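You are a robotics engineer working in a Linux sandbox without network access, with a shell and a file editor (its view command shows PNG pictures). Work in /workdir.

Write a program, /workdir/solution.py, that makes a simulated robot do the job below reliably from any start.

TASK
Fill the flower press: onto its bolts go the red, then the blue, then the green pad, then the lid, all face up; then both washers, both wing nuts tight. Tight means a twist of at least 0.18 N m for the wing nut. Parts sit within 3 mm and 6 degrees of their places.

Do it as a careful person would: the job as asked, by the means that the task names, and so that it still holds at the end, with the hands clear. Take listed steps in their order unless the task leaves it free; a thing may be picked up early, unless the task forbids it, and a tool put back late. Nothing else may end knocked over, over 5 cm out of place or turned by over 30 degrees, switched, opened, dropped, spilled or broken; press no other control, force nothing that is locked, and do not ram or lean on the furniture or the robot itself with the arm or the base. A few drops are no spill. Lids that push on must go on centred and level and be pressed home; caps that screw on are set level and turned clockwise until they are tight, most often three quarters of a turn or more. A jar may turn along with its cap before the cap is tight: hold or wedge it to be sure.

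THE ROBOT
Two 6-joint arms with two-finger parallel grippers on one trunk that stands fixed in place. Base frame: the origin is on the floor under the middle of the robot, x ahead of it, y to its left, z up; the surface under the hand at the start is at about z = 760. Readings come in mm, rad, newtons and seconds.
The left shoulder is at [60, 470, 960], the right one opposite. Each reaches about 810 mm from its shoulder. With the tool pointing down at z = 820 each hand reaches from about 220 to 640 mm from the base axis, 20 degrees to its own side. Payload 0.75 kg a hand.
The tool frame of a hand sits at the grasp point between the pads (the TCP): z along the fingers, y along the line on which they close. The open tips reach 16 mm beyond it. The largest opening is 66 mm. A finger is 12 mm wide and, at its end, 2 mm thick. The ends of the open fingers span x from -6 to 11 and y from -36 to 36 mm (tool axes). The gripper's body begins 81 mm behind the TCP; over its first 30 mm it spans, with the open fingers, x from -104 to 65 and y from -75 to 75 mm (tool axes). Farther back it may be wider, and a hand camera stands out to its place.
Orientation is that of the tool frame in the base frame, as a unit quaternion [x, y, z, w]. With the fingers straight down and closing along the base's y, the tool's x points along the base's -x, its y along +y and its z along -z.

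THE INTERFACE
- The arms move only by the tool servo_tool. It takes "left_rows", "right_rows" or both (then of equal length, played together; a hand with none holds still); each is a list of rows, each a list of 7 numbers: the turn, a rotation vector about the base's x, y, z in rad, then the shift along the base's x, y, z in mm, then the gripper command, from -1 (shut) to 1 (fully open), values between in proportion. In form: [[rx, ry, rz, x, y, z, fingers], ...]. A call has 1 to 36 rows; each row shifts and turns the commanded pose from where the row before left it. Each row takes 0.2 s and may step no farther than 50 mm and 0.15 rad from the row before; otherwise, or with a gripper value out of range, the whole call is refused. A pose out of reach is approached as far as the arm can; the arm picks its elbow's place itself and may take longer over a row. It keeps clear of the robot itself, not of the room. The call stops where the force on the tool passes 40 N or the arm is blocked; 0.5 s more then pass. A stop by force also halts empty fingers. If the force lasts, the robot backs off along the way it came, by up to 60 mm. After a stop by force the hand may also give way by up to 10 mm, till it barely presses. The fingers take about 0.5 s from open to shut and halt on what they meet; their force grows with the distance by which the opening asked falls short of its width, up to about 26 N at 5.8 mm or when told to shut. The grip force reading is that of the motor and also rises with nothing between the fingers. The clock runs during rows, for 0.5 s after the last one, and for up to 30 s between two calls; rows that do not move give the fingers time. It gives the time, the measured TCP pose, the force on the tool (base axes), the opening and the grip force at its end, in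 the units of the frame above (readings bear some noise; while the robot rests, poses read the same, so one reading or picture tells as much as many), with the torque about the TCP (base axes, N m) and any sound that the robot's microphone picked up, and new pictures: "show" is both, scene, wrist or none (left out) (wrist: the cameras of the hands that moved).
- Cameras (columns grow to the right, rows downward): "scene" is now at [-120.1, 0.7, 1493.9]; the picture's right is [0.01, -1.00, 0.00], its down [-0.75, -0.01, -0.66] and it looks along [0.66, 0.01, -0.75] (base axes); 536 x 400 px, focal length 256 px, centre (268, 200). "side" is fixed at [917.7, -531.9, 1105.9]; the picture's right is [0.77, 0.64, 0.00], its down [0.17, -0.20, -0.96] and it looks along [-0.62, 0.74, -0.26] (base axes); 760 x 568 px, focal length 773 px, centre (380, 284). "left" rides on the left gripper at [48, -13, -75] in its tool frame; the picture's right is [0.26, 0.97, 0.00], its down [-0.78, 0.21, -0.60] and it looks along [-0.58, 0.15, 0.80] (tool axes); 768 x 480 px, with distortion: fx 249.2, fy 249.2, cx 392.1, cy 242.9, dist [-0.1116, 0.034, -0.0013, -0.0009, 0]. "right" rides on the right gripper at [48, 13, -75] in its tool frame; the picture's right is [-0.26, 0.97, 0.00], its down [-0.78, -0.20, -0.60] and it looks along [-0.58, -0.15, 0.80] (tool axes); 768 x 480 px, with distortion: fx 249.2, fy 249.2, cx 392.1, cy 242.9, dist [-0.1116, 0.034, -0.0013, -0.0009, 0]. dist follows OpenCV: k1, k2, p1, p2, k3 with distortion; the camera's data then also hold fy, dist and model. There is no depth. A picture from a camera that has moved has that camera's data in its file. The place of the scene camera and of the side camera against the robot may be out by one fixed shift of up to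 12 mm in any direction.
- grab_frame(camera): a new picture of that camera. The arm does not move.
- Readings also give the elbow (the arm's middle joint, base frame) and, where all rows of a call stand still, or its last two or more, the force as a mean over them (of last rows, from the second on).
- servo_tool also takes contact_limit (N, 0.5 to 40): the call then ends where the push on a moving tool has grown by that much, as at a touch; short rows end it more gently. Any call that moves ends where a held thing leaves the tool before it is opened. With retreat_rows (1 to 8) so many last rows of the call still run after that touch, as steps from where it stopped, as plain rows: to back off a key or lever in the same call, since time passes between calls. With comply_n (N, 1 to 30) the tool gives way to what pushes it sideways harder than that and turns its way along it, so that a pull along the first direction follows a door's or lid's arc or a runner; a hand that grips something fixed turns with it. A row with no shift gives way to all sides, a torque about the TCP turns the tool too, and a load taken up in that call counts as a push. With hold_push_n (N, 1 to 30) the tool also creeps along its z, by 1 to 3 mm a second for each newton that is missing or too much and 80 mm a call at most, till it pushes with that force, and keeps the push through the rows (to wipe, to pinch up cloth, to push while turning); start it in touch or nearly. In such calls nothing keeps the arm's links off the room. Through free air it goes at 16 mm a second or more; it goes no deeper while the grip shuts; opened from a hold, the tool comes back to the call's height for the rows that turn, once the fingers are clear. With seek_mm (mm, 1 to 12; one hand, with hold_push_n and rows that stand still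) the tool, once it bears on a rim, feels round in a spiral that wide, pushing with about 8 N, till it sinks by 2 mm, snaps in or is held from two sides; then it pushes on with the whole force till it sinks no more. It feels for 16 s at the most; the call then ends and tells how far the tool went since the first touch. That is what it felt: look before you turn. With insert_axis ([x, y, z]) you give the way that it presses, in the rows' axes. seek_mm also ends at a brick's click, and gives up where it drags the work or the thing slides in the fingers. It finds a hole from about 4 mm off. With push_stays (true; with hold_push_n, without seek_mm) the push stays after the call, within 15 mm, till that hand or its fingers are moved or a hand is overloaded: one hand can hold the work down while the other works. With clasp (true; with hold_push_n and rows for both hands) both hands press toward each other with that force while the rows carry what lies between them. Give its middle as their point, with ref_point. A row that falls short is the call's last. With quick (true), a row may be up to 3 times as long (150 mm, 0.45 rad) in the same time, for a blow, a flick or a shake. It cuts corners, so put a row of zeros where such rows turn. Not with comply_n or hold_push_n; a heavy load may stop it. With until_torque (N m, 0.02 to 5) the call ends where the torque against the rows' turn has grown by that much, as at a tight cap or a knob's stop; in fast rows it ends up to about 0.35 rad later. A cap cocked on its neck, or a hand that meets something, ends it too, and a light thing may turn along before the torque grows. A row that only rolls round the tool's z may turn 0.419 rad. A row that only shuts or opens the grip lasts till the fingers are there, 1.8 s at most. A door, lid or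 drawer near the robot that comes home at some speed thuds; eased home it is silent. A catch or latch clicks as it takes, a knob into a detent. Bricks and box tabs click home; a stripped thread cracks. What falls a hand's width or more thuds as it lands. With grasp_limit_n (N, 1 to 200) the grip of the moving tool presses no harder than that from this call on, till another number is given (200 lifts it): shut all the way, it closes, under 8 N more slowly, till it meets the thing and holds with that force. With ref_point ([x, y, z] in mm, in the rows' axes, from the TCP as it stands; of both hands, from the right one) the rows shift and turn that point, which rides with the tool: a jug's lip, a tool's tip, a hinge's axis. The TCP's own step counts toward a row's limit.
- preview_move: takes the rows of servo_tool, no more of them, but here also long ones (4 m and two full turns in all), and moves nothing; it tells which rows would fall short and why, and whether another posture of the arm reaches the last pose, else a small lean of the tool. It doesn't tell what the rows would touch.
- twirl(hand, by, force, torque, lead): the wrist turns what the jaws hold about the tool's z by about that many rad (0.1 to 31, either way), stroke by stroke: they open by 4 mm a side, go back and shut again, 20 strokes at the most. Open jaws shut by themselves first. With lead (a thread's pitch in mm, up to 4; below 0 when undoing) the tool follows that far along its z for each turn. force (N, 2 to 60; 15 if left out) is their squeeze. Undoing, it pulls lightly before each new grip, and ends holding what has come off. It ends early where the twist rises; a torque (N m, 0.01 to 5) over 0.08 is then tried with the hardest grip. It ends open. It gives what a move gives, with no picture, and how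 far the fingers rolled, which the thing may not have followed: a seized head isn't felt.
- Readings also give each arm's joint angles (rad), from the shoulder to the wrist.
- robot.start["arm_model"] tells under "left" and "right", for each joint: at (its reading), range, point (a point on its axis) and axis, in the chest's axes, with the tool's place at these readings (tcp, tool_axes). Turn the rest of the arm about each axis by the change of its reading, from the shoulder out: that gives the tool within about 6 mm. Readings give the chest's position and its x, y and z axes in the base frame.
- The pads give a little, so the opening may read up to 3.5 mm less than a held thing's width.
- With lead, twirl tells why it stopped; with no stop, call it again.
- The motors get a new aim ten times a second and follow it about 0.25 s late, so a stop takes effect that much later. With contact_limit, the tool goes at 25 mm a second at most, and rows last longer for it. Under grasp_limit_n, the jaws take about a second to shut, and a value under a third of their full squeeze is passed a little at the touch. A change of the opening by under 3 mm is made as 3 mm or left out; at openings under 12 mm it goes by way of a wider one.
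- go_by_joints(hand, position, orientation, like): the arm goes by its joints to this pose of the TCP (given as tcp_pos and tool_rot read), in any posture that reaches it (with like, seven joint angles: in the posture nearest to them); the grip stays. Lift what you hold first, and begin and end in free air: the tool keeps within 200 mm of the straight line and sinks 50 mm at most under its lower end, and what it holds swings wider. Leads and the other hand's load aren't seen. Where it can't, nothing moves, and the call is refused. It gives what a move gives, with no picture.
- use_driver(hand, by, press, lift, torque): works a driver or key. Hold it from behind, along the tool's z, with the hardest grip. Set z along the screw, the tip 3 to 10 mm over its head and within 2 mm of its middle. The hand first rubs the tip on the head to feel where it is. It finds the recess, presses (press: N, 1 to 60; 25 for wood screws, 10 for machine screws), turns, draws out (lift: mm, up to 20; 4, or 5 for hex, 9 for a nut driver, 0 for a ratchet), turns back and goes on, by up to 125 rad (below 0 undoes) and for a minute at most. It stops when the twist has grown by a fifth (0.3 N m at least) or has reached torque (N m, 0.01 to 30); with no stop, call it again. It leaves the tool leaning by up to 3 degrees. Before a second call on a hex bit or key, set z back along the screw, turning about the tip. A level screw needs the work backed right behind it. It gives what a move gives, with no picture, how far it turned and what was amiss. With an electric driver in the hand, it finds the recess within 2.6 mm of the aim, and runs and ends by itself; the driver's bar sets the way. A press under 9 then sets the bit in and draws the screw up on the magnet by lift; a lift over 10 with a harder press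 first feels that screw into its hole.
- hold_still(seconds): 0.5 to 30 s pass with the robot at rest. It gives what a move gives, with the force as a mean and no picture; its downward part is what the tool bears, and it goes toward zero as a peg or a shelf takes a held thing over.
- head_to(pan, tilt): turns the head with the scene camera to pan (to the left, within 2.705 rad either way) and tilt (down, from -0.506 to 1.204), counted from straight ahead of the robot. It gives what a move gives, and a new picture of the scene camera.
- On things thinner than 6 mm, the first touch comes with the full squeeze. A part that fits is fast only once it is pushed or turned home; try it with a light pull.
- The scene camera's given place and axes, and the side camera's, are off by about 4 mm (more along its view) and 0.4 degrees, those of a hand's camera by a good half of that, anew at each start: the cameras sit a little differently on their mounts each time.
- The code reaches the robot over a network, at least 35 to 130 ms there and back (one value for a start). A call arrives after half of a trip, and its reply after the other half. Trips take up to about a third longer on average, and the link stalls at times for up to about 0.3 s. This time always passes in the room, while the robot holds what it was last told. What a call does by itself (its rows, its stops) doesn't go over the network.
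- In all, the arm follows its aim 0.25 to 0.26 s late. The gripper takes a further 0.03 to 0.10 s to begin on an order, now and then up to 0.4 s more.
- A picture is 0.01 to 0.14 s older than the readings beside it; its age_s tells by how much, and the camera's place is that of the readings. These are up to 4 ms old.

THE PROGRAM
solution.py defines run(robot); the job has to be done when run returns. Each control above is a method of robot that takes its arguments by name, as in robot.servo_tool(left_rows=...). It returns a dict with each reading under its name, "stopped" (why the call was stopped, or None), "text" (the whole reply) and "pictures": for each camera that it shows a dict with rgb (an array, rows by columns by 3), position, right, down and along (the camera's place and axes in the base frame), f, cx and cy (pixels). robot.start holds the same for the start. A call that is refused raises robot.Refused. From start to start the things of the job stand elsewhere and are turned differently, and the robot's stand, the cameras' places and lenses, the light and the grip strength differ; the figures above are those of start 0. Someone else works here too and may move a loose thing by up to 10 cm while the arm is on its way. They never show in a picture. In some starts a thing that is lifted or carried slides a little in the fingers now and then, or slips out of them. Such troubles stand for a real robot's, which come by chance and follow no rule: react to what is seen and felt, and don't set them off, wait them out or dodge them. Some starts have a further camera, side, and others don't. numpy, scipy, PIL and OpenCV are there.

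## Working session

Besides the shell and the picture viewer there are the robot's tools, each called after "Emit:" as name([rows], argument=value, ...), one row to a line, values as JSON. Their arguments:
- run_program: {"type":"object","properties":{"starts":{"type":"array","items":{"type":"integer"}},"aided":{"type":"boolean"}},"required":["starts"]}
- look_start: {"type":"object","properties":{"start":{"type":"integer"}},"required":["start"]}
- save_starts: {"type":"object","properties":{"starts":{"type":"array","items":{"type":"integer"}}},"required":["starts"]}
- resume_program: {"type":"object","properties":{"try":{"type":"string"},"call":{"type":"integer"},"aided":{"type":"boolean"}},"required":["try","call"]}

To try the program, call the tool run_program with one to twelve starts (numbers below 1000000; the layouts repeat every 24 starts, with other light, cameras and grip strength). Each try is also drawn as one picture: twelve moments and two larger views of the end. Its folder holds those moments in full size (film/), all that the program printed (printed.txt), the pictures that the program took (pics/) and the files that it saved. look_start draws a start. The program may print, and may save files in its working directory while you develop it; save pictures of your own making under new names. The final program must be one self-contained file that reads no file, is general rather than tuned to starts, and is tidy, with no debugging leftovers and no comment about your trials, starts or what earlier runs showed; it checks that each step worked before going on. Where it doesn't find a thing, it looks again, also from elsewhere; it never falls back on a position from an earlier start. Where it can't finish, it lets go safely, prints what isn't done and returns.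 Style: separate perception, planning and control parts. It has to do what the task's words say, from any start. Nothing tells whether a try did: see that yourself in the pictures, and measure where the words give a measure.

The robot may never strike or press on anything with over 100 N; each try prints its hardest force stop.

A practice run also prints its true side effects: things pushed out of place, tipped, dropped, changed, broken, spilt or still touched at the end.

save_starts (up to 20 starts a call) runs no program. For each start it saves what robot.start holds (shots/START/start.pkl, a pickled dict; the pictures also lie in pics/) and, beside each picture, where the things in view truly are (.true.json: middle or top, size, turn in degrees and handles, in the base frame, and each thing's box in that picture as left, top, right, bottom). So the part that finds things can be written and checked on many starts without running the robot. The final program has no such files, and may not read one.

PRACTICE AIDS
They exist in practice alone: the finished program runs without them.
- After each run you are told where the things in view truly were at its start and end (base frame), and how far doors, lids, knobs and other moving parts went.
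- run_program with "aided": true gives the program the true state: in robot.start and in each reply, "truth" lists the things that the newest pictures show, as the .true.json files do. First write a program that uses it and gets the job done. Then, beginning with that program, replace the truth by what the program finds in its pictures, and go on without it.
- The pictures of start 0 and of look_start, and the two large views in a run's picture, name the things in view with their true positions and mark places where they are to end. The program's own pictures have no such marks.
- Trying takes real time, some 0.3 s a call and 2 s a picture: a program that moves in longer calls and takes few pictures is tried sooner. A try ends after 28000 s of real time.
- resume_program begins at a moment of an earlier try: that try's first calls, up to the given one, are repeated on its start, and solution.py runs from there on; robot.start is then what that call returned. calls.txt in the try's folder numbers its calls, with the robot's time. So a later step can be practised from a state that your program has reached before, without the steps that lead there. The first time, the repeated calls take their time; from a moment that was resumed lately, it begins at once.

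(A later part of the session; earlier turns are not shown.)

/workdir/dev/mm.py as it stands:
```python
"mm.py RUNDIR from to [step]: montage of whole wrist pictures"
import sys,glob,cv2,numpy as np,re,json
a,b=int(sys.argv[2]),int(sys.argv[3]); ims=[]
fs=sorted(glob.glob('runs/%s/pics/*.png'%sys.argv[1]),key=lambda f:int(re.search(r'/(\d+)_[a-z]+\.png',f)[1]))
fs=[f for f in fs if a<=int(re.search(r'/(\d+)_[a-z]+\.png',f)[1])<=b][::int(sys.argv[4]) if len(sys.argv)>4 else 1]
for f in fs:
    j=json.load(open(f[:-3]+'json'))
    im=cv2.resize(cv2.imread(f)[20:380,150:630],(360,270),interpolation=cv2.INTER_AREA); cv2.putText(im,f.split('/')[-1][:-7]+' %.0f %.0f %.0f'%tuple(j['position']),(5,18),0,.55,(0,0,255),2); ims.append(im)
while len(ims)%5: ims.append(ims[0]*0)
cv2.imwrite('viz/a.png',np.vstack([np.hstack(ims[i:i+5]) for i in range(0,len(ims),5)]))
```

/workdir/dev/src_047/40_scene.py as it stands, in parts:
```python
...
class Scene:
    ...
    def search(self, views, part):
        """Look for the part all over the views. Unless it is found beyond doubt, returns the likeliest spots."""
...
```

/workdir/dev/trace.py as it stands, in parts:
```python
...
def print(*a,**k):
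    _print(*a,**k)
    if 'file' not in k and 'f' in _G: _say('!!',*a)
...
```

View /workdir/viz/a.png

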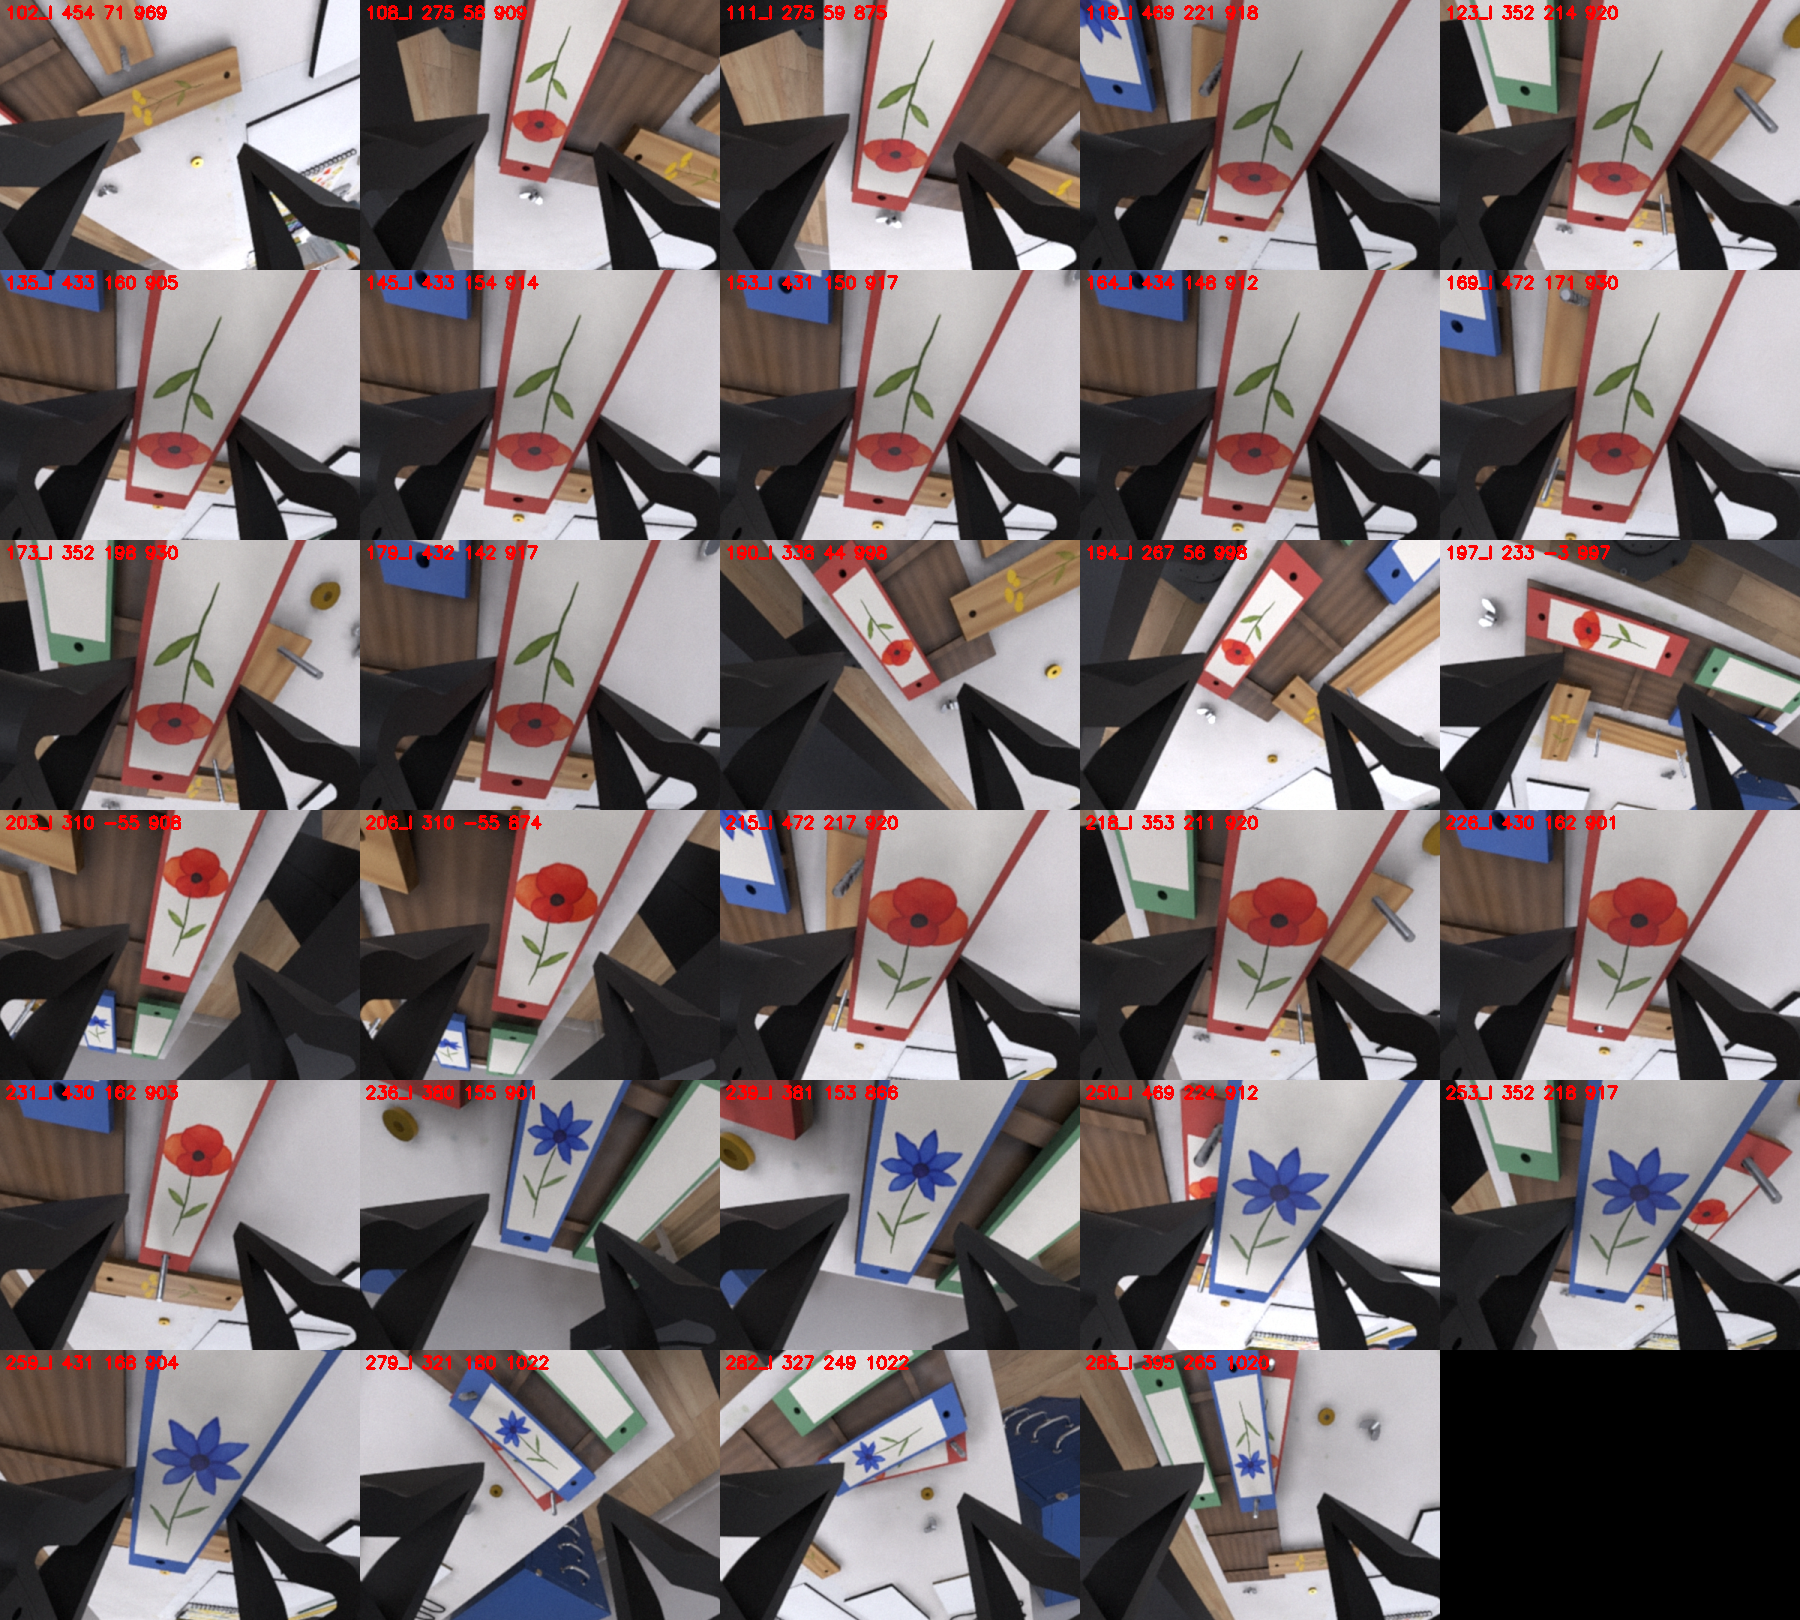

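```bash
cd /workdir; ls runs/048_start179/pics | grep png | sed 's/.png//;s/_left/L/;s/_right/R/' | sort -n | tr '\n' ' ' | cut -c1-900; echo; python3 dev/mm.py 048_start179 385 480
```

```text
000L 000R 000_scene 000_side 008L 012L 015L 019L 023L 026L 032R 036R 039R 043R 047R 050R 054R 058R 062R 066R 070R 076L 079L 083L 087L 090L 094L 097L 101L 106R 110R 113R 120L 123L 132L 136L 145L 153L 159L 163L 167L 178L 181L 188L 193L 198L 201L 210L 213L 218L 224L 228L 231L 240L 243L 248L 254L 259L 262L 279L 282L 286L 291L 294L 303L 306L 311L 316L 323R 326R 337R 341R 355R 360R 367L 370L 386L 389L 392L 397L 400L 418L 421L 425L 431R 434R 450R 453R 456R 460R 463R 466R 470L 473L 476L 480L 483L 486L 490R 493R 496R 499R 502R 505R 509R 512R 515R 518R 521R 524R 528L 531L 535L 538L 541L 544L 547L 550L 553L 557R 561R 564R 567R 570R 573R 576R 579R 582R 587L 590L 593L 596L 599L 602L 605L 609L 612L 615L 618L 621L 624L 628L 631L 634L 637L 640L 643L 646L 650R 653R 656R 660R 663R 666R 669R 672R 675R 678R 681R 685R 688R 691R 694R 698L 701L 704L 707L 710L 713L 717R 720R 724R 727R 730R 733R 736R 739R 742R 7
```

View /workdir/viz/a.png

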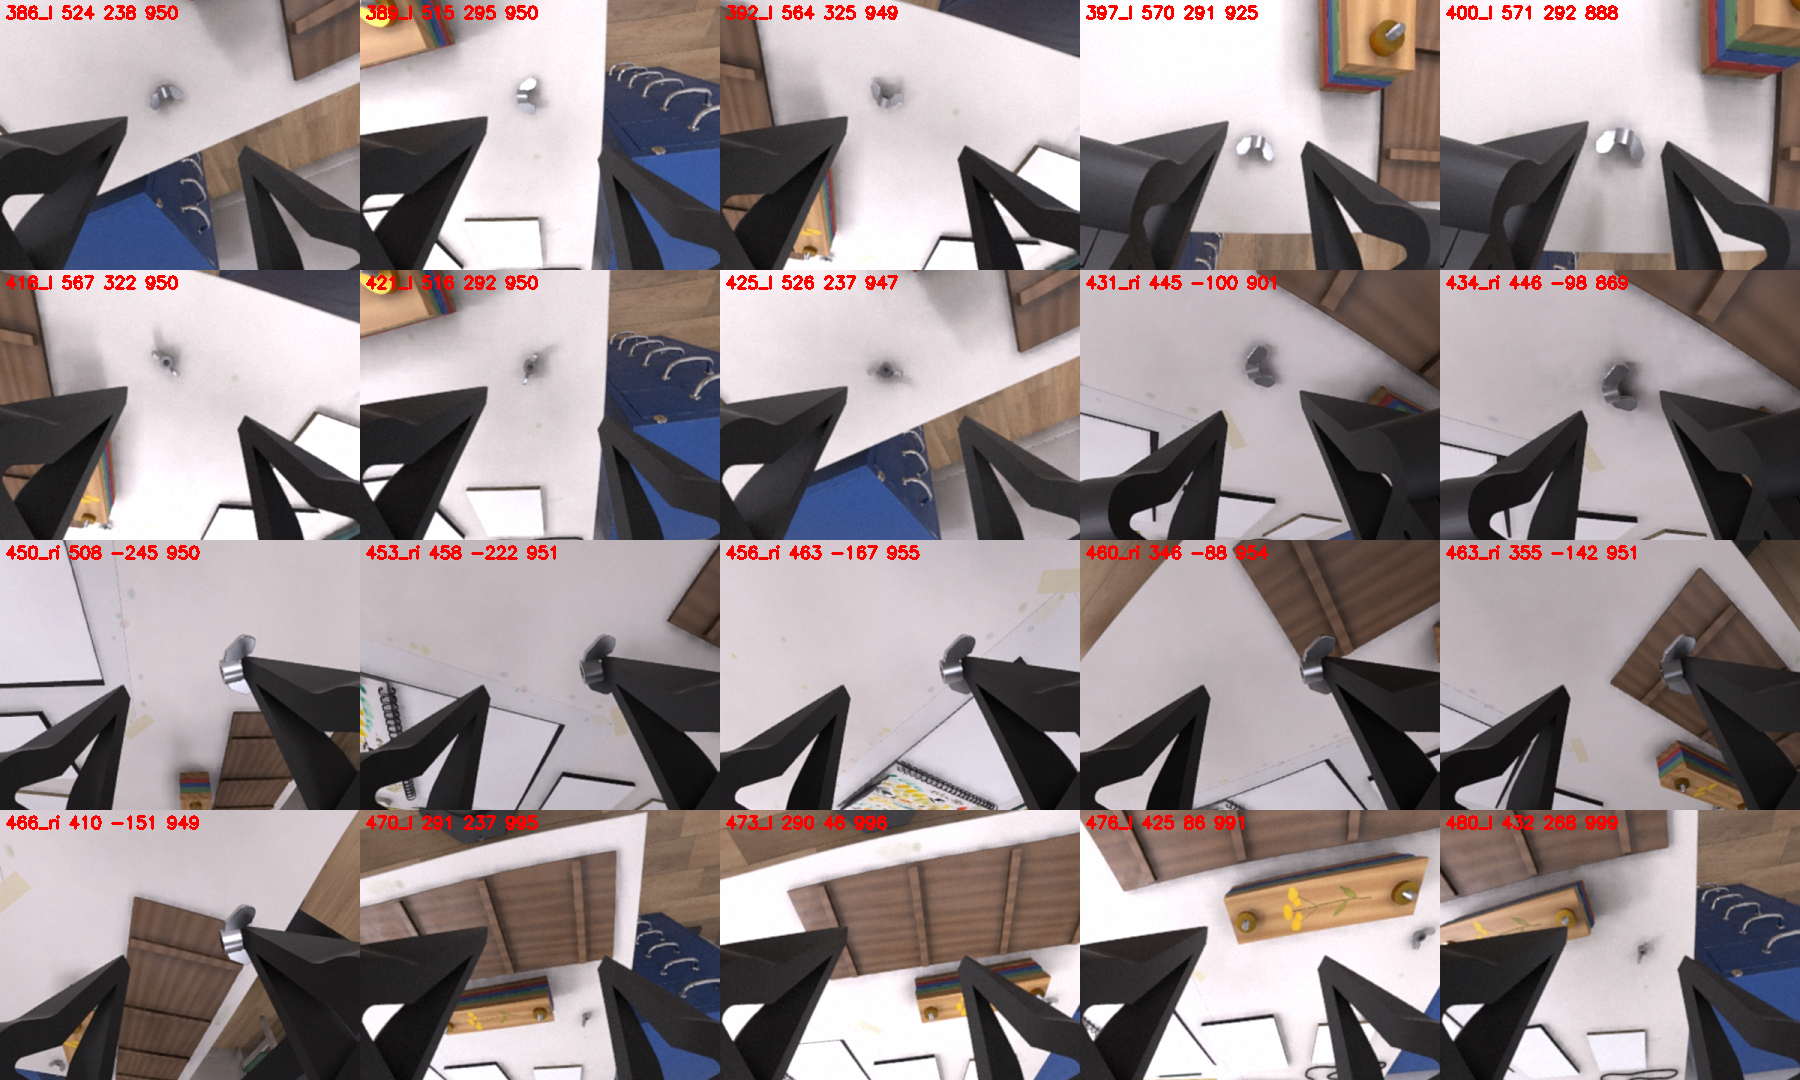

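```bash
cd /workdir; python3 - <<'E'
import cv2,numpy as np,glob,re,json
d='runs/048_start179/pics/'
top=[cv2.resize(cv2.imread(d+'%d_right.png'%n)[110:290,350:560],None,fx=2.4,fy=2.4,interpolation=cv2.INTER_CUBIC) for n in (434,450,466)]
fs=sorted(glob.glob(d+'*_right.png'),key=lambda f:int(re.search(r'/(\d+)_[a-z]+\.png',f)[1]))
fs=[f for f in fs if int(re.search(r'/(\d+)_[a-z]+\.png',f)[1])>466][::3][:28]
t=[]
for f in fs:
    im=cv2.resize(cv2.imread(f)[120:250,400:530],(108,108)); cv2.putText(im,f.split('/')[-1][:-10],(2,14),0,.5,(0,0,255),1); t.append(im)
top=np.hstack(top); b=np.vstack([np.hstack(t[:14]),np.hstack(t[14:])])
cv2.imwrite('viz/a.png',np.vstack([top,b]))
E
python3 - <<'E'
import glob,re
for run,pics in (('048_start179',(434,450)),('048_start180',(111,123,135,145,179,226,239,253,259,279)),('047_start156',(150,159,162,171,174))):
    ns=sorted(int(re.search(r'/(\d+)_[a-z]+\.png',f)[1]) for f in glob.glob('/workdir/runs/%s/pics/*.png'%run)); ns=[n for n in ns if n]
    L=[l.split() for l in open('/workdir/runs/%s/calls.txt'%run)]
    g=[l for l in L if l[3]=='grab_frame']; print(run,len(ns),len(g),{p:(g[ns.index(p)][0],g[ns.index(p)][1]) for p in pics})
E
```

```text
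048_start179 582 582 {434: ('389', '806.9'), 450: ('404', '835.9')}
048_start180 108 108 {111: ('88', '222.3'), 123: ('98', '241.9'), 135: ('109', '262.9'), 145: ('118', '277.3'), 179: ('149', '331.7'), 226: ('191', '423.0'), 239: ('203', '447.4'), 253: ('216', '475.6'), 259: ('222', '488.1'), 279: ('240', '535.8')}
047_start156 127 127 {150: ('123', '285.3'), 159: ('131', '304.3'), 162: ('134', '310.2'), 171: ('142', '324.2'), 174: ('145', '329.5')}
```

View /workdir/viz/a.png

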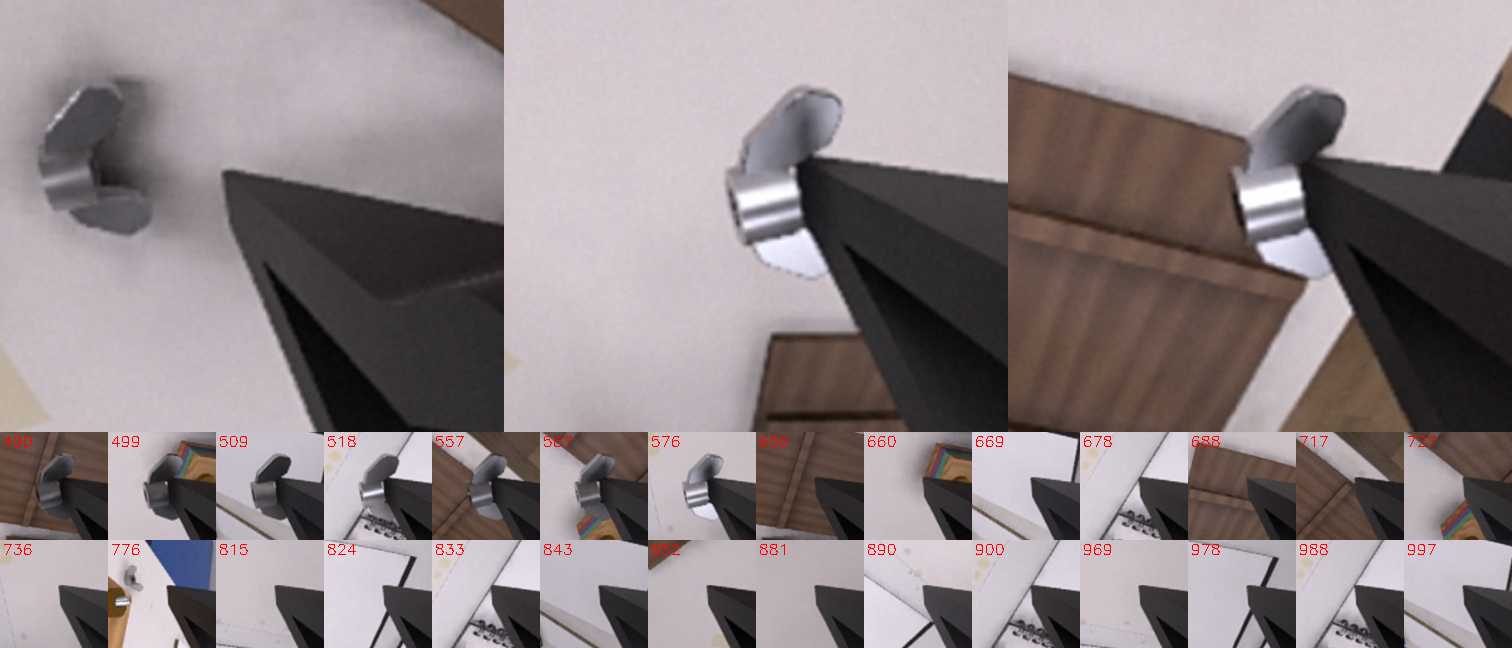

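```bash
cd /workdir; sed -n '1,112p' src/45_planning.py | sed -n '8,112p'; grep -n "^class Nut" -A32 src/20_shapes.py | cut -d- -f2- | head -48
```

```text
SLAB_OPENING = 61
LYING_LEANS = *range(-35, 46, 5), 48, 51


class Grip(namedtuple("Grip", "tool opening widths cost bear", defaults=[0.0])):
    """The tool's pose, the opening beforehand, the range of openings that mean a good hold, what speaks against it,
    and how much farther down to aim so that the fingertips bear on the table."""

    def above(self, height):
        """A pose on the way in, with the part in the plane midway between the fingers."""
        return shifted(self.tool, unit(UP - self.tool[:3, 1] * self.tool[2, 1]) * height)


def hand_axes(azimuth, lean=0.0, roll=0.0):
    """Fingers down, then leaning toward the azimuth; the camera is on the far side from it, low if lean > 0."""
    return turn(UP * azimuth) @ turn(-Y_AXIS * lean) @ np.diag([-1.0, 1.0, -1.0]) @ turn(UP * roll)


def pinch(point, axes, floor):
    """The tool pose that has the point midway between the fingers and their lowest corner at the height `floor`."""
    depth = (point[2] - floor - FINGER_CUTS[0, 1] * abs(axes[2, 0])) / -axes[2, 2]
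    return pose(point + axes @ (UP * depth - FINGERTIP), axes)


def held_widths(width):
    return width - 4.0, width + 1.8


def width_grips(part, alongs, leans):
    """A slab across its width, if there is room with the fingertips past its lower face.
    With a slight lean the camera sees both holes."""
    T = part.pose if part.pose[2, 2] > 0 else part.shape.turned_over(part.pose)
    return [Grip(T @ pinch(part.shape.middle / 2 + X_AXIS * along, hand_axes(azimuth, lean * DEG), floor), SLAB_OPENING,
                 held_widths(SLAB_WIDTH), cost + ((lean - 15) / 25) ** 2 + ((abs(along) - alongs[0]) / 25) ** 2)
            for floor, cost in ((-4.5, 0), (1.2, 1), (4.5, 8)) for azimuth in (0, np.pi) for lean in leans for along in alongs]


def slab_grips(part):
    return width_grips(part, (0, -10, 10, -20, 20, -35, 35, -60, 60), range(-30, 41, 5))


def stacking_grips(part):
    """For a slab that is to go over the bolts: from a hand that leans far, it hides them."""
    return [grip._replace(cost=grip.cost + 5 * ramp(-grip.tool[2, 0], np.sin(30 * DEG), np.sin(38 * DEG)))
            for grip in slab_grips(part)]


def end_grips(part):
    """A slab near one end, to turn it over like a page."""
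    return [grip._replace(cost=grip.cost / 3) for grip in width_grips(part, (55, -55), range(-55, 56, 5))]


def edge_grips(part):
    """A slab that leans steeply, by the faces at its upper edge; the jaws may have to turn it into line."""
    shape, upper, grips = part.shape, np.sign(part.pose[2, 1]), []
    for along, askew, depth, azimuth, lean in itertools.product(range(-80, 81, 20), (0, -18, 18), (16, 8), (0, np.pi), (-25, 0, 25, 40)):
        frame = part.pose @ pose((along, upper * (SLAB_WIDTH - depth) / 2, shape.height / 2), turn(-X_AXIS * upper * (90 + askew) * DEG))
        grips.append(Grip(frame @ pinch(np.zeros(3), hand_axes(azimuth, lean * DEG), -depth / 2), round(shape.height + depth + 6),
                          (shape.height - 4, shape.height + 5), (along / 60) ** 2 + (askew / 18) ** 2 + (lean / 35) ** 2 + 32 / depth))
    return grips


def upright_grips(part):
    """A flat washer by its rim, or a standing nut by its hub."""
    is_nut = isinstance(part.shape, Nut)
    return [Grip(part.pose @ pinch(UP * 5.5, hand_axes(azimuth * DEG, lean * DEG), 2.0 if is_nut and not lean else 1.0),
                 round(part.shape.width + 15), held_widths(part.shape.width), (lean / 30) ** 2)
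            for azimuth in range(0, 360, 180 if is_nut else 15) for lean in (0, 10, 20, 28, 35, 42, -10, -20, -28, -35)]


def askew_grips(part):
    """A standing nut by its hub from another side, only to move it; the fingers turn its wings out of their way."""
    return [Grip(part.pose @ pinch(UP * 5.5, hand_axes((side + askew) * DEG, lean * DEG), 1.0), round(part.shape.size + 6),
                 (part.shape.width - 4, part.shape.width + 8), 1 + (lean / 30) ** 2 + (askew / 35) ** 2)
            for side in (0, 180) for askew in (-25, 25, -45, 45, -60, 60) for lean in LYING_LEANS]


def hub_grips(part):
    """Straight down, so that the wrist can turn the nut."""
    return [grip for grip in upright_grips(part) if not grip.cost]


def span_grips(part):
    """A lying part where it is widest, so that leaning the hand over sets it upright. A nut may have one wing down:
    the hand tilts a little to that side, and the low corners of the fingers go to the wings' tips."""
    shape, T, grips = part.shape, part.pose, []
    foot = np.append(apply(T, shape.waist)[:2], apply(T, shape.hull)[:, 2].min())
    level = unit(np.cross(UP, T[:3, 2]))
    roll = np.cross(level, T[:3, 0]) * np.sign(T[:3, 0] @ level) * isinstance(shape, Nut)
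    for azimuth, lean in itertools.product((-90, 90), LYING_LEANS):
        axes = turn(roll / 4) @ hand_axes(azimuth_of(level) + azimuth * DEG, lean * DEG)
        tips = (foot - unit(axes[:, 0] * [1, 1, 0]) * 5.3 * np.sin(2.5 * lean * DEG)
                + UP * (1.2 + np.abs(axes[2, :2]) @ [6, shape.size / 2]))
        grips.append(Grip(pose(tips - axes @ FINGERTIP, axes), round(shape.size + 10), held_widths(shape.size), (lean / 45) ** 2, 4.0))
    return grips


def axis_grips(part):
    """A lying part along its axis, only to bring it nearer; the fingers turn it into line."""
    shape, T = part.shape, part.pose
    length, low = shape.hull[:, 2].max(), apply(T, shape.hull)[:, 2].min()
    return [Grip(pinch(apply(T, UP * length / 2), hand_axes(azimuth_of(T[:3, 2]) + (side + askew) * DEG, lean * DEG), low + 1.2),
                 round(length + 24), (shape.height - 4, length + 8), (lean / 45) ** 2 + (askew / 20) ** 2)
            for side in (-90, 90) for askew in (0, -12, 12, -24, 24) for lean in LYING_LEANS]

300:class Nut(Shape):
    """The wings spread along x."""

    colour, size, height = "steel", 2 * WING[WING_TIP, 0], HUB_HEIGHT
    middle, waist, width = UP * 8.0, UP * WING[WING_TIP, 1], 2 * HUB_RADIUS
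    face = np.array([(x * side, 0, z) for side in (-1, 1) for x, z in ((2, 4), (8, 6), (11, 10), (13, 14))], float)
    least_support, fair_support, sure_support = 0.33, 0.4, 0.48
    solids = [Cylinder(UP * 0, HUB_RADIUS, HUB_HEIGHT)] + [
        Prism(np.insert(WING * [side, 1], 1, -WING_THICKNESS / 2, 1), Y_AXIS * WING_THICKNESS) for side in (-1, 1)]

    def outline(self, eye):
        out = Outline()
        out.ring(eye, self.solids[0], HUB_BORE)
        for wing in self.solids[1:]:
            out.prism(eye, wing, 1.5, 1.0, "wing")
        out.done()
        return out.select(~self.hides(eye, out.point))

    def rests(self):
        """It stands, lies on its hub with level wings or one wing down, or leans on both wings."""
        lying = np.array([(90, 0), (90, -15), (90, 15), (119, 0)]) * DEG
        return ([self.resting(yaw) for yaw in np.arange(0, 180, 7.5) * DEG]
                + [self.resting(yaw, *angles) for yaw in np.arange(0, 360, 10) * DEG for angles in lying])

    def freedom(self, T):
        if T[2, 2] > 0.7:
            return spread(3, 0.15, 0.005, 0.1)
        roll = np.append(np.zeros(3), 0.15 * T[:3, 2])
        return spread(3, 0.3, 0.02, 0.1) + np.outer(roll, roll)


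class Rack(Shape):
    """The drying board. Slabs lie on its battens at the `places`; the `bays` between them have room for small parts."""
```

```bash
cd /workdir; sed -n 1,49p dev/trace.py | cut -c1-260; echo; ls runs/*/trace.txt | wc -l; grep -h -o "pick.* \(axis_grips\|span_grips\|askew_grips\)" runs/03[3-9]*/trace.txt runs/040*/trace.txt | awk '{print $NF}' | sort | uniq -c; grep -n "axis_grips" runs/03[3-9]*/trace.txt runs/040*/trace.txt | cut -c1-200 | head -30
```

```text
import time as _time
np.set_printoptions(precision=2,suppress=True,linewidth=200)
_G={'log':None,'t':0,'d':0}
def _ps(T):
    return 'None' if T is None else '(%.1f %.1f %.1f y%.1f t%.1f)'%(*T[:3,3],yaw_of(T)/DEG,tilt_of(T)/DEG)
def _say(*a): print('%4d %5.0f %s'%(_G['log'].n-1,_G['t'],' '*_G['d'])+' '.join(str(x) for x in a),flush=True,file=_G.get('f'))
def _tr(cls,name,before=None,after=None):
    f=getattr(cls,name)
    def g(s,*a,**k):
        if before: _say(name,before(s,*a,**k)); _G['d']+=1
        try: r=f(s,*a,**k)
        finally: _G['d']-=bool(before)
        if after:
            m=after(s,r,*a,**k)
            if m: _say(name,'->',m)
        return r
    setattr(cls,name,g)
_ln=lambda T:round(-np.arcsin(T[2,0]*.99999)/DEG)
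def _rd(s,r,reply): _G['t']=reply.get('clock',0)
_tr(Lookout,'_read',None,_rd)
_tr(Lookout,'survey',lambda s,v:v,lambda s,r,v:'\n'+'\n'.join('      %s %s %s'%(p.name,_ps(p.pose),p.sure) for p in s.scene.known())+'\n'+'\n'.join('      %s %s'%(a.kin.offsets/DEG,a.kin.stand) for a in s.arms.values()))
_tr(Lookout,'inspect',lambda s,p,pt:'%s %s'%(p.name,pt))
_tr(Lookout,'_close_views',None,lambda s,r,p,pt,low:low and 'LOW %d'%len(r))
_tr(Scene,'_accept',None,lambda s,r,p,m,e:'%s %s %.2f %s'%(p.name,r,m.support,_ps(m.pose)))
_tr(Scene,'_follow',None,lambda s,r,v,p,sh,pl:s.bare_votes.any() and '%s %s %s'%(p.name,type(sh).__name__,r and '%.2f n%.0f d%s'%(r.support,r.amount,step_between(p.pose,r.pose)*[1,1,1,57,57,57])))
_tr(Estimator,'absorb',None,lambda s,r,p,*a:not r and _G['t']>150 and p.name+' REJECTED')
_tr(Scene,'held_pose',None,lambda s,r,v,sh,e:'None' if r[0] is None else '%s %s'%(step_between(e,r[0])*[1,1,1,57,57,57],r[1]))
_tr(Hands,'pick',lambda s,m:'%s %s %s %s c%.1f lean %d/%d goal %s'%(m.arm.side,m.part.name,_ps(m.part.pose),getattr(m.grips_for,'__name__','press'),m.cost,_ln(m.grip.tool),_ln(m.goal@invert(m.part.pose)@m.grip.tool),_ps(m.goal)))
_tr(Hands,'_lower_around',None,lambda s,r,a,g:'miss %s'%(a.miss(g.tool,FINGERTIP)*[1,1,1,57,57,57]))
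_tr(Arm,'shut_on',None,lambda s,r,w:'%s %.1f'%(r,s.opening))
_tr(Hands,'_touch_down',None,lambda s,r,a,t,*k:'landing %s miss %s F%s'%(r[:2],a.miss(t,a.load.hold[:3,3])*[1,1,1,57,57,57],a.force))
_tr(Hands,'depth_on',None,lambda s,r,*a:'%.1f'%r)
_tr(Arm,'reset_aim',None,lambda s,r:'%s %s'%(s.side,s.adrift))
_tr(View,'print_share',None,lambda s,r,sl,T,b:r is not None and '%s %.2f'%(sl.colour,r))
_tr(Hands,'let_go',lambda s,a,*k:_ps(a.tool@a.load.hold))
_tr(Hands,'_turn',None,lambda s,r,a,t,hub,*k:'%s wrist %.0f tq %.2f twist %.2f open %.1f z %.1f hub %.1f'%(r,a.wrist/DEG,a.torque[2],a.twist,a.opening,(a.tool@a.load.hold)[2,3],hub[2]))
_tr(Hands,'hold_press',None,lambda s,r,*a:_ps(s.scene.press.pose))
_print=print
def print(*a,**k):
    _print(*a,**k)
    if 'file' not in k and 'f' in _G: _say('!!',*a)
_persist=persist
def persist(robot,hands,name,step):
    _say('==',name,'cpu %.0f'%_time.process_time()); return _persist(robot,hands,name,step)
_run=run
def run(robot):
    _G['log']=robot if type(robot).__name__=='Playback' else _Log(robot)
    if _G['log'] is not robot: _G['f']=open('trace.txt','w')

65
      3 askew_grips
     34 axis_grips
    143 span_grips
runs/033_start31/trace.txt:150: 295   571 pick left wing nut (696.6 200.5 766.5 y151.3 t90.2) axis_grips c9.7 lean 35/35 goal (551.2 233.2 766.9 y-148.7 t90.2)
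runs/033_start50/trace.txt:135: 287   553 pick left wing nut (672.0 64.5 766.5 y-41.1 t90.8) axis_grips c11.9 lean 45/45 goal (539.9 208.5 766.6 y-101.1 t90.8)
runs/033_start51/trace.txt:193: 436   873 pick left wing nut (514.6 7.9 766.4 y78.5 t90.0) axis_grips c10.1 lean -30/-30 goal (440.2 262.6 766.5 y78.5 t90.0)
runs/033_start56/trace.txt:150: 326   616 pick left wing nut (610.0 67.9 766.5 y-52.5 t89.6) axis_grips c12.7 lean -30/-30 goal (390.8 159.8 772.5 y-82.5 t89.6)
runs/033_start63/trace.txt:158: 345   706 pick left wing nut (659.9 235.8 766.5 y-169.4 t90.8) axis_grips c8.4 lean 30/30 goal (548.5 232.1 766.6 y-169.4 t90.8)
runs/033_start68/trace.txt:153: 295   611 pick left wing nut (539.3 124.3 766.5 y126.2 t90.2) axis_grips c7.6 lean 15/15 goal (529.9 259.0 766.5 y-173.8 t90.2)
runs/033_start68/trace.txt:162: 324   679 pick left wing nut (624.6 280.9 766.4 y139.6 t89.9) axis_grips c7.6 lean 15/15 goal (527.6 268.1 766.7 y169.6 t89.9)
runs/034_start80/trace.txt:181: 389   771 pick left wing nut (609.5 72.0 766.5 y-54.9 t90.5) axis_grips c12.9 lean -30/-30 goal (540.0 210.7 766.6 y-84.9 t90.5)
runs/034_start80/trace.txt:188: 419   828 pick left wing nut (609.4 72.0 766.6 y-51.0 t90.5) axis_grips c13.4 lean -30/-30 goal (389.4 162.9 772.6 y-81.0 t90.5)
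runs/034_start80/trace.txt:347: 937  1877 pick left wing nut (412.7 122.3 772.0 y31.8 t86.2) axis_grips c7.6 lean -10/-10 goal (505.4 193.0 766.5 y-178.2 t86.2)
runs/034_start85/trace.txt:229: 509   977 pick left wing nut (639.6 198.7 766.5 y-11.9 t89.9) axis_grips c8.5 lean -20/-20 goal (403.7 170.9 772.5 y138.1 t89.9)
runs/034_start93/trace.txt:198: 441   823 pick left wing nut (658.0 197.2 766.5 y-22.7 t89.6) axis_grips c8.2 lean 25/25 goal (485.0 262.1 766.5 y-172.7 t89.6)
runs/034_start93/trace.txt:206: 465   868 pick left wing nut (654.8 133.4 766.4 y0.3 t90.1) axis_grips c9.5 lean 35/35 goal (486.1 269.0 766.5 y120.3 t90.1)
runs/035_start111/trace.txt:192: 420   830 pick left wing nut (659.9 235.4 766.6 y-169.6 t90.8) axis_grips c8.4 lean 30/30 goal (548.4 232.1 766.6 y-169.6 t90.8)
runs/035_start116/trace.txt:189: 391   781 pick left wing nut (539.6 125.6 766.6 y126.7 t90.2) axis_grips c7.6 lean 15/15 goal (529.9 259.1 766.5 y-173.3 t90.2)
runs/035_start116/trace.txt:205: 453   917 pick right wing nut (397.1 -49.1 767.0 y137.2 t70.4) axis_grips c8.8 lean -30/-30 goal (438.0 -159.4 766.0 y137.2 t70.4)
runs/035_start118/trace.txt:192: 405   792 pick right washer (579.3 48.8 770.0 y63.8 t90.0) axis_grips c14.9 lean 48/48 goal (322.1 7.3 776.0 y123.8 t90.0)
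runs/035_start99/trace.txt:417:1109  2206 pick left wing nut (492.9 169.9 766.5 y36.5 t90.1) axis_grips c7.4 lean 10/10 goal (495.8 217.7 766.5 y156.5 t90.1)
runs/036_start105/trace.txt:205: 421   924 pick left washer (485.4 85.6 770.0 y46.3 t90.0) axis_grips c9.0 lean -30/-30 goal (441.2 238.7 770.0 y76.3 t90.0)
runs/036_start105/trace.txt:288: 679  1422 pick left wing nut (507.6 108.8 766.5 y104.7 t88.9) axis_grips c7.4 lean 10/10 goal (514.9 196.3 766.5 y164.7 t88.9)
runs/036_start110/trace.txt:196: 407   825 pick right wing nut (481.1 -55.4 766.6 y-167.5 t89.9) axis_grips c7.6 lean 15/15 goal (485.6 -176.4 766.5 y-107.5 t89.9)
runs/036_start115/trace.txt:271: 817  1677 pick left washer (496.0 43.5 765.3 y-1.0 t51.9) axis_grips c10.3 lean -5/-5 goal (522.8 197.5 767.8 y-91.0 t51.9)
runs/037_start110/trace.txt:192: 384   817 pick right wing nut (480.7 -55.3 766.6 y-168.0 t89.9) axis_grips c7.5 lean 15/15 goal (485.6 -176.5 766.5 y-108.0 t89.9)
runs/037_start112/trace.txt:198: 468   969 pick left washer (504.7 11.6 769.9 y144.7 t90.0) axis_grips c9.1 lean -15/-15 goal (525.4 191.0 770.0 y174.7 t90.0)
runs/037_start115/trace.txt:136: 280   569 pick left washer (487.9 152.9 770.0 y63.9 t90.0) axis_grips c12.1 lean -30/-30 goal (438.0 254.5 770.0 y93.9 t90.0)
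runs/037_start115/trace.txt:243: 619  1207 pick right wing nut (524.7 -53.1 766.3 y164.6 t91.6) axis_grips c9.1 lean -20/-20 goal (413.1 -172.2 766.9 y14.6 t91.6)
runs/037_start117/trace.txt:187: 361   746 pick left wing nut (657.8 197.1 766.5 y-23.6 t90.5) axis_grips c8.2 lean 25/25 goal (478.9 262.1 766.6 y-173.6 t90.5)
runs/039_start122/trace.txt:164: 342   683 pick left wing nut (671.4 64.7 766.5 y-41.5 t90.6) axis_grips c11.9 lean 45/45 goal (542.8 214.4 766.6 y-101.5 t90.6)
runs/040_start133/trace.txt:164: 305   611 pick left wing nut (640.0 198.5 766.5 y-12.3 t90.4) axis_grips c8.5 lean -20/-20 goal (403.9 170.2 772.6 y137.7 t90.4)
runs/040_start134/trace.txt:193: 373   791 pick right wing nut (481.0 -53.7 766.5 y-167.3 t90.1) axis_grips c7.6 lean 15/15 goal (485.6 -179.4 766.5 y-107.3 t90.1)
```

```bash
cd /workdir; grep -n "^WING\|^HUB\|^FINGER_CUTS" -A1 src/20_shapes.py | cut -c1-220; for f in runs/03[3-9]*/trace.txt runs/040*/trace.txt; do awk '/pick.*wing nut.*axis_grips/{w=1} w&&/shut_on/{printf "%s ", $NF; w=0} /!! Setback/{w=0}' $f; done; echo; awk '$1>=388 && $1<=405 {printf "%s:%s:%s  ", $1,$2,substr($4,1,5)}' runs/048_start179/calls.txt; echo; awk '$1>=215 && $1<=241 {printf "%s:%s:%s  ", $1,$2,substr($4,1,5)}' runs/048_start180/calls.txt; echo; cat src/50_control.py
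```

```text
14:HUB_RADIUS, HUB_HEIGHT, HUB_BORE = 6.5, 9.1, 3.35
15:WING = np.array([(5.0, 1.0), (10.7, 3.1), (17.0, 12.4), (15.2, 17.0), (13.0, 18.0), (8.4, 15.9), (5.0, 8.0)])
16:WING_TIP = 2
17:WING_THICKNESS = 3.2
18-
--
355:FINGER_CUTS = np.array([(FINGERTIP[2], 4.7, 0.1, 3), (-45, 23.3, 4.8, 21), (-55, 30, 5.5, 29), (-81, 26, 7, 40)])
356-
10.3 12.0 12.1 15.4 12.7 10.5 9.9 8.4 23.5 10.9 13.5 10.6 11.8 12.0 11.9 10.5 10.5 10.7 10.2 12.0 11.2 10.6 10.0 10.2 9.9 10.6 
388:806.9:hold_  389:806.9:grab_  390:808.5:servo  391:810.0:servo  392:811.6:servo  393:814.4:servo  394:818.6:servo  395:820.2:servo  396:821.6:servo  397:823.0:servo  398:824.4:servo  399:825.9:servo  400:828.7:servo  401:833.0:servo  402:834.8:servo  403:835.8:hold_  404:835.9:grab_  405:840.1:servo  
215:475.4:hold_  216:475.6:grab_  217:480.7:servo  218:482.2:servo  219:483.6:servo  220:486.9:servo  221:488.0:hold_  222:488.1:grab_  223:492.3:servo  224:495.2:servo  225:498.0:servo  226:506.1:servo  227:509.7:servo  228:512.5:servo  229:514.6:servo  230:516.6:servo  231:518.6:servo  232:520.1:servo  233:522.3:servo  234:525.2:servo  235:526.6:servo  236:529.4:servo  237:530.3:go_by  238:534.6:servo  239:535.7:hold_  240:535.8:grab_  241:540.1:servo  

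# ======================================================================================
# Control 1: the arms
# ======================================================================================

MAX_ROWS = 36
WRIST_STIFFNESS = 10.0      # N m per rad


class Load:
    """What a hand carries. `hold` is the part's pose in the tool's frame, and `expected` the one in which it was gripped
    or to which it has slid. `origin` is the pose that it was taken from, or None if it can't be put back there."""

    def __init__(self, part, hold, grip, origin):
        self.part, self.hold, self.expected, self.grip, self.origin = part, hold, hold, grip, origin


class JointLag:
    """Learns how far each soft joint stays off its command: sag under gravity, and friction."""

    def __init__(self):
        # Per joint: constant part, part per gravity lever, half width of the friction band.
        self.terms = np.array([[0, 0, 3], [-7, 6.7, 6], [5, 0, 5], [0, 6, 3], [1, 5, 3.5], [0, 0, 3]]) * 1e-3
        spread = np.array([[2, 0, 1], [6, 2, 1.5], [6, 2, 2], [2, 3, 1], [2, 3, 1], [2, 0, 1]]) * 1e-3
        self.cov = np.array([np.diag(s ** 2) for s in spread])

    @staticmethod
    def _features(lever, direction):
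        loaded = 1 + np.array([0, 0.5, 0, 0, 0, 0]) * np.abs(lever)
        return np.stack([np.ones(6), lever, -direction * loaded], 1)

    def predict(self, lever, direction):
        return (self._features(lever, direction) * self.terms).sum(1)

    def learn(self, lever, direction, lag, travel):
        self.cov[:, 0, 0] += (0.0004 + min(0.01 * travel, 0.003)) ** 2
        for j, f in enumerate(self._features(lever, direction)):
            if direction[j]:
                gain = self.cov[j] @ f / (f @ self.cov[j] @ f + 0.002 ** 2)
                self.terms[j] += gain * np.clip(lag[j] - f @ self.terms[j], -0.015, 0.015)
                self.cov[j] -= np.outer(gain, f @ self.cov[j])
        self.terms[:, 2] = np.maximum(self.terms[:, 2], 0.001)


class Arm:
    """Moves one arm along joint paths, making up for sag and friction."""

    JUMP = np.array([1.0, 2.2, 2.2, 1.5, 1.5, 1.5]) * 1e-3      # scatter of a joint once it is moved at all

    def __init__(self, robot, side, on_reply):
        self.robot, self.side, self.on_reply = robot, side, on_reply
        self.kin = Kinematics(robot.start, side)
        self.lag = JointLag()
        self.fingers = FULL_OPENING
        self.read(robot.start)
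        self.aim, self.adrift = self.q.copy(), True
        self.load, self.holds_press = None, False

    def read(self, reply):
        """Merge the coarse joint readings with the finer reading of the tool."""
        q = np.array(reply[self.side + "_joint angles"])[JOINTS]
        read = pose(reply[self.side + "_tcp_pos"], Rotation.from_quat(reply[self.side + "_tool_rot"]).as_matrix())
        weight = 1 / np.array([0.17, 0.17, 0.17, 0.0008, 0.0008, 0.0008])
        J = self.kin.jacobian(q, self.kin.tool(q)[:3, 3]) * weight[:, None]
        error = step_between(self.kin.read_tool(q), read) * weight
        self.q = q + np.linalg.solve(J.T @ J + np.eye(6) / 0.0006 ** 2, J.T @ error)
        self.opening = reply[self.side + "_opening"]
        self.force = np.array(reply[self.side + "_force"])
        self.torque = np.array(reply[self.side + "_wrist_torque"])

    @property
    def tool(self):
        return self.kin.tool(self.q)

    @property
    def wrist(self):
        """The last joint's angle, anticlockwise for a hand that points down."""
        return self.kin.sense * self.q[5]

    @property
    def twist(self):
        """The clockwise torque of the last joint in N m, from how far it trails its command."""
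        return WRIST_STIFFNESS * self.kin.sense * (self.q[5] - self.aim[5])

    def _lever(self, q):
        return -self.kin.jacobian(q, apply(self.kin.tool(q), (0, 0, -110)))[2] / 100

    def command_for(self, q, direction=np.zeros(6)):
        return q - self.lag.predict(self._lever(q), direction)

    def reset_aim(self):
        """Rows are steps from the robot's own commanded pose. When that is in doubt, give the arm an absolute aim,
        and learn its lag anew."""
        self.lag = JointLag()
        aim = self.command_for(self.q)
        T = self.kin.read_tool(aim)
        with contextlib.suppress(self.robot.Refused):
            self.on_reply(self.robot.go_by_joints(
                hand=self.side, position=T[:3, 3].tolist(), like=np.insert(aim, 2, 0).tolist(),
                orientation=Rotation.from_matrix(T[:3, :3]).as_quat().tolist()))
            self.aim, self.adrift = aim, False

    def send(self, aims, fingers=None):
        """Command one row per aim, or several for a long step."""
        rows, last = [], self.kin.read_tool(self.aim)
        for aim, opening in zip(aims, np.broadcast_to(self.fingers if fingers is None else fingers, len(aims))):
            T = self.kin.read_tool(aim)
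            step, last, self.fingers = step_between(last, T), T, opening
            pieces = int(max(np.linalg.norm(step[:3]) / 48, np.linalg.norm(step[3:]) / 0.148)) + 1
            rows += [np.roll(step / pieces, 3).tolist() + [float(np.clip(2 * opening / FULL_OPENING - 1, -1, 1))]] * pieces
        for first in range(0, len(rows), MAX_ROWS):
            reply = self.robot.servo_tool(**{self.side + "_rows": rows[first:first + MAX_ROWS]})
            self.on_reply(reply)
            if reply["stopped"]:
                self.aim, self.adrift = self.command_for(self.q), True
                raise Setback(reply["stopped"])
        self.aim = aims[-1]

    def follow(self, path, learn=True, rest=True):
        """Go through one joint vector per row, then centre the command in the friction band."""
        direction, mark, aims = np.zeros(6), self.q.copy(), []
        for q in path:
            moved = np.abs(q - mark) > 0.0004
            direction, mark = np.where(moved, np.sign(q - mark), direction), np.where(moved, q, mark)
            aims.append(self.command_for(q, direction))
        travel = np.abs(path[-1] - self.q).max()
        self.send(aims + ([aims[-1], aims[-1], self.command_for(path[-1])] if rest else []))
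        if learn and np.abs(self.q - path[-1]).max() > 0.035:
            self.adrift = True
        elif learn:
            self.lag.learn(self._lever(self.q), direction, self.q - aims[-1], travel)

    def _eased(self, qs, speed):
        tools = [self.kin.tool(q) for q in qs]
        steps = np.array([step_between(a, b) for a, b in zip(tools, tools[1:])])
        lengths = np.maximum.reduce([np.linalg.norm(steps[:, :3], axis=1), 260 * np.linalg.norm(steps[:, 3:], axis=1),
                                     np.abs(np.diff(qs, axis=0) * [500, 400, 300, 230, 230, 230]).max(1)])
        along = np.concatenate([[0], np.cumsum(lengths + 1e-6)])
        share = [1.0]
        while max(share) * along[-1] > 0.2 * speed:
            n = len(share) + 1
            share = np.minimum(np.minimum(np.arange(1, n + 1), np.arange(n, 0, -1)), 4) ** 1.5
            share = share / share.sum()
        return list(np.stack([np.interp(np.cumsum(share) * along[-1], along, qs[:, j]) for j in range(6)], 1))

    def glide(self, *legs, speed=150.0, learn=True):
        """Ease through each list of joint waypoints in turn, at up to `speed` mm a second."""
        path = [self.q]
        for leg in legs:
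            path += self._eased(np.array([path[-1], *leg]), speed)
        self.follow(path[1:], learn)

    def correction(self, target, point, tolerance):
        """Joints that bring `point` of the tool nearest to its target, leaving alone those that gain too little."""
        at = self.tool @ pose(point)
        error = step_between(at, target @ pose(point)) / tolerance
        J = self.kin.jacobian(self.q, at[:3, 3]) / np.asarray(tolerance)[:, None]
        scatter = (J ** 2).sum(0) * self.JUMP ** 2
        best, least = np.zeros(6), error @ error
        for used in itertools.product((0.0, 1.0), repeat=6):
            A = J * used
            change = np.linalg.solve(A.T @ A + np.eye(6) / 0.3 ** 2, A.T @ error)
            cost = np.sum((A @ change - error) ** 2) + scatter @ used
            if cost < least:
                best, least = change, cost
        return self.q + best

    def miss(self, target, point):
        return step_between(self.tool @ pose(point), target @ pose(point))

    def settle(self, target, point, slide, lift, spin=0.015, tries=6):
        """Correct until `point` of the tool is that near to where the target pose puts it. Returns how far off it stays."""
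        tolerance = np.array([slide, slide, lift, 0.015, 0.015, spin])
        for _ in range(tries):
            q = self.correction(target, point, tolerance)
            if (np.abs(self.miss(target, point)) < tolerance).all() or np.array_equal(q, self.q):
                break
            self.glide([q], speed=40)
        return np.linalg.norm(self.miss(target, point)[:3])

    def shoulder_arc(self, point):
        """How a point of the tool shifts, and the joints that do it, as the shoulder alone raises it by 1 mm."""
        shift = self.kin.jacobian(self.q, apply(self.tool, point))[:3, 1]
        return shift / shift[2], np.eye(6)[1] / shift[2]

    def bear_down(self, distance):
        """Aim lower with the shoulder alone, so that the other joints stay put in their friction."""
        self.glide([self.q - self.shoulder_arc(FINGERTIP)[1] * distance], speed=12, learn=False)

    def open_to(self, opening):
        if abs(opening - self.fingers) > 1:
            self.send([self.aim] * 4, np.linspace(self.opening, opening, 4)[[0, 1, 3, 3]])

    def shut_on(self, widths):
        """Shut gently, then hard. Returns whether the opening has come to rest in the range `widths`."""
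        self.send([self.aim] * 6, np.append(np.linspace(self.opening, widths[0], 5)[1:], [0, 0]))
        return self.holds(widths)

    def holds(self, widths):
        return widths[0] < self.opening < widths[1]
```

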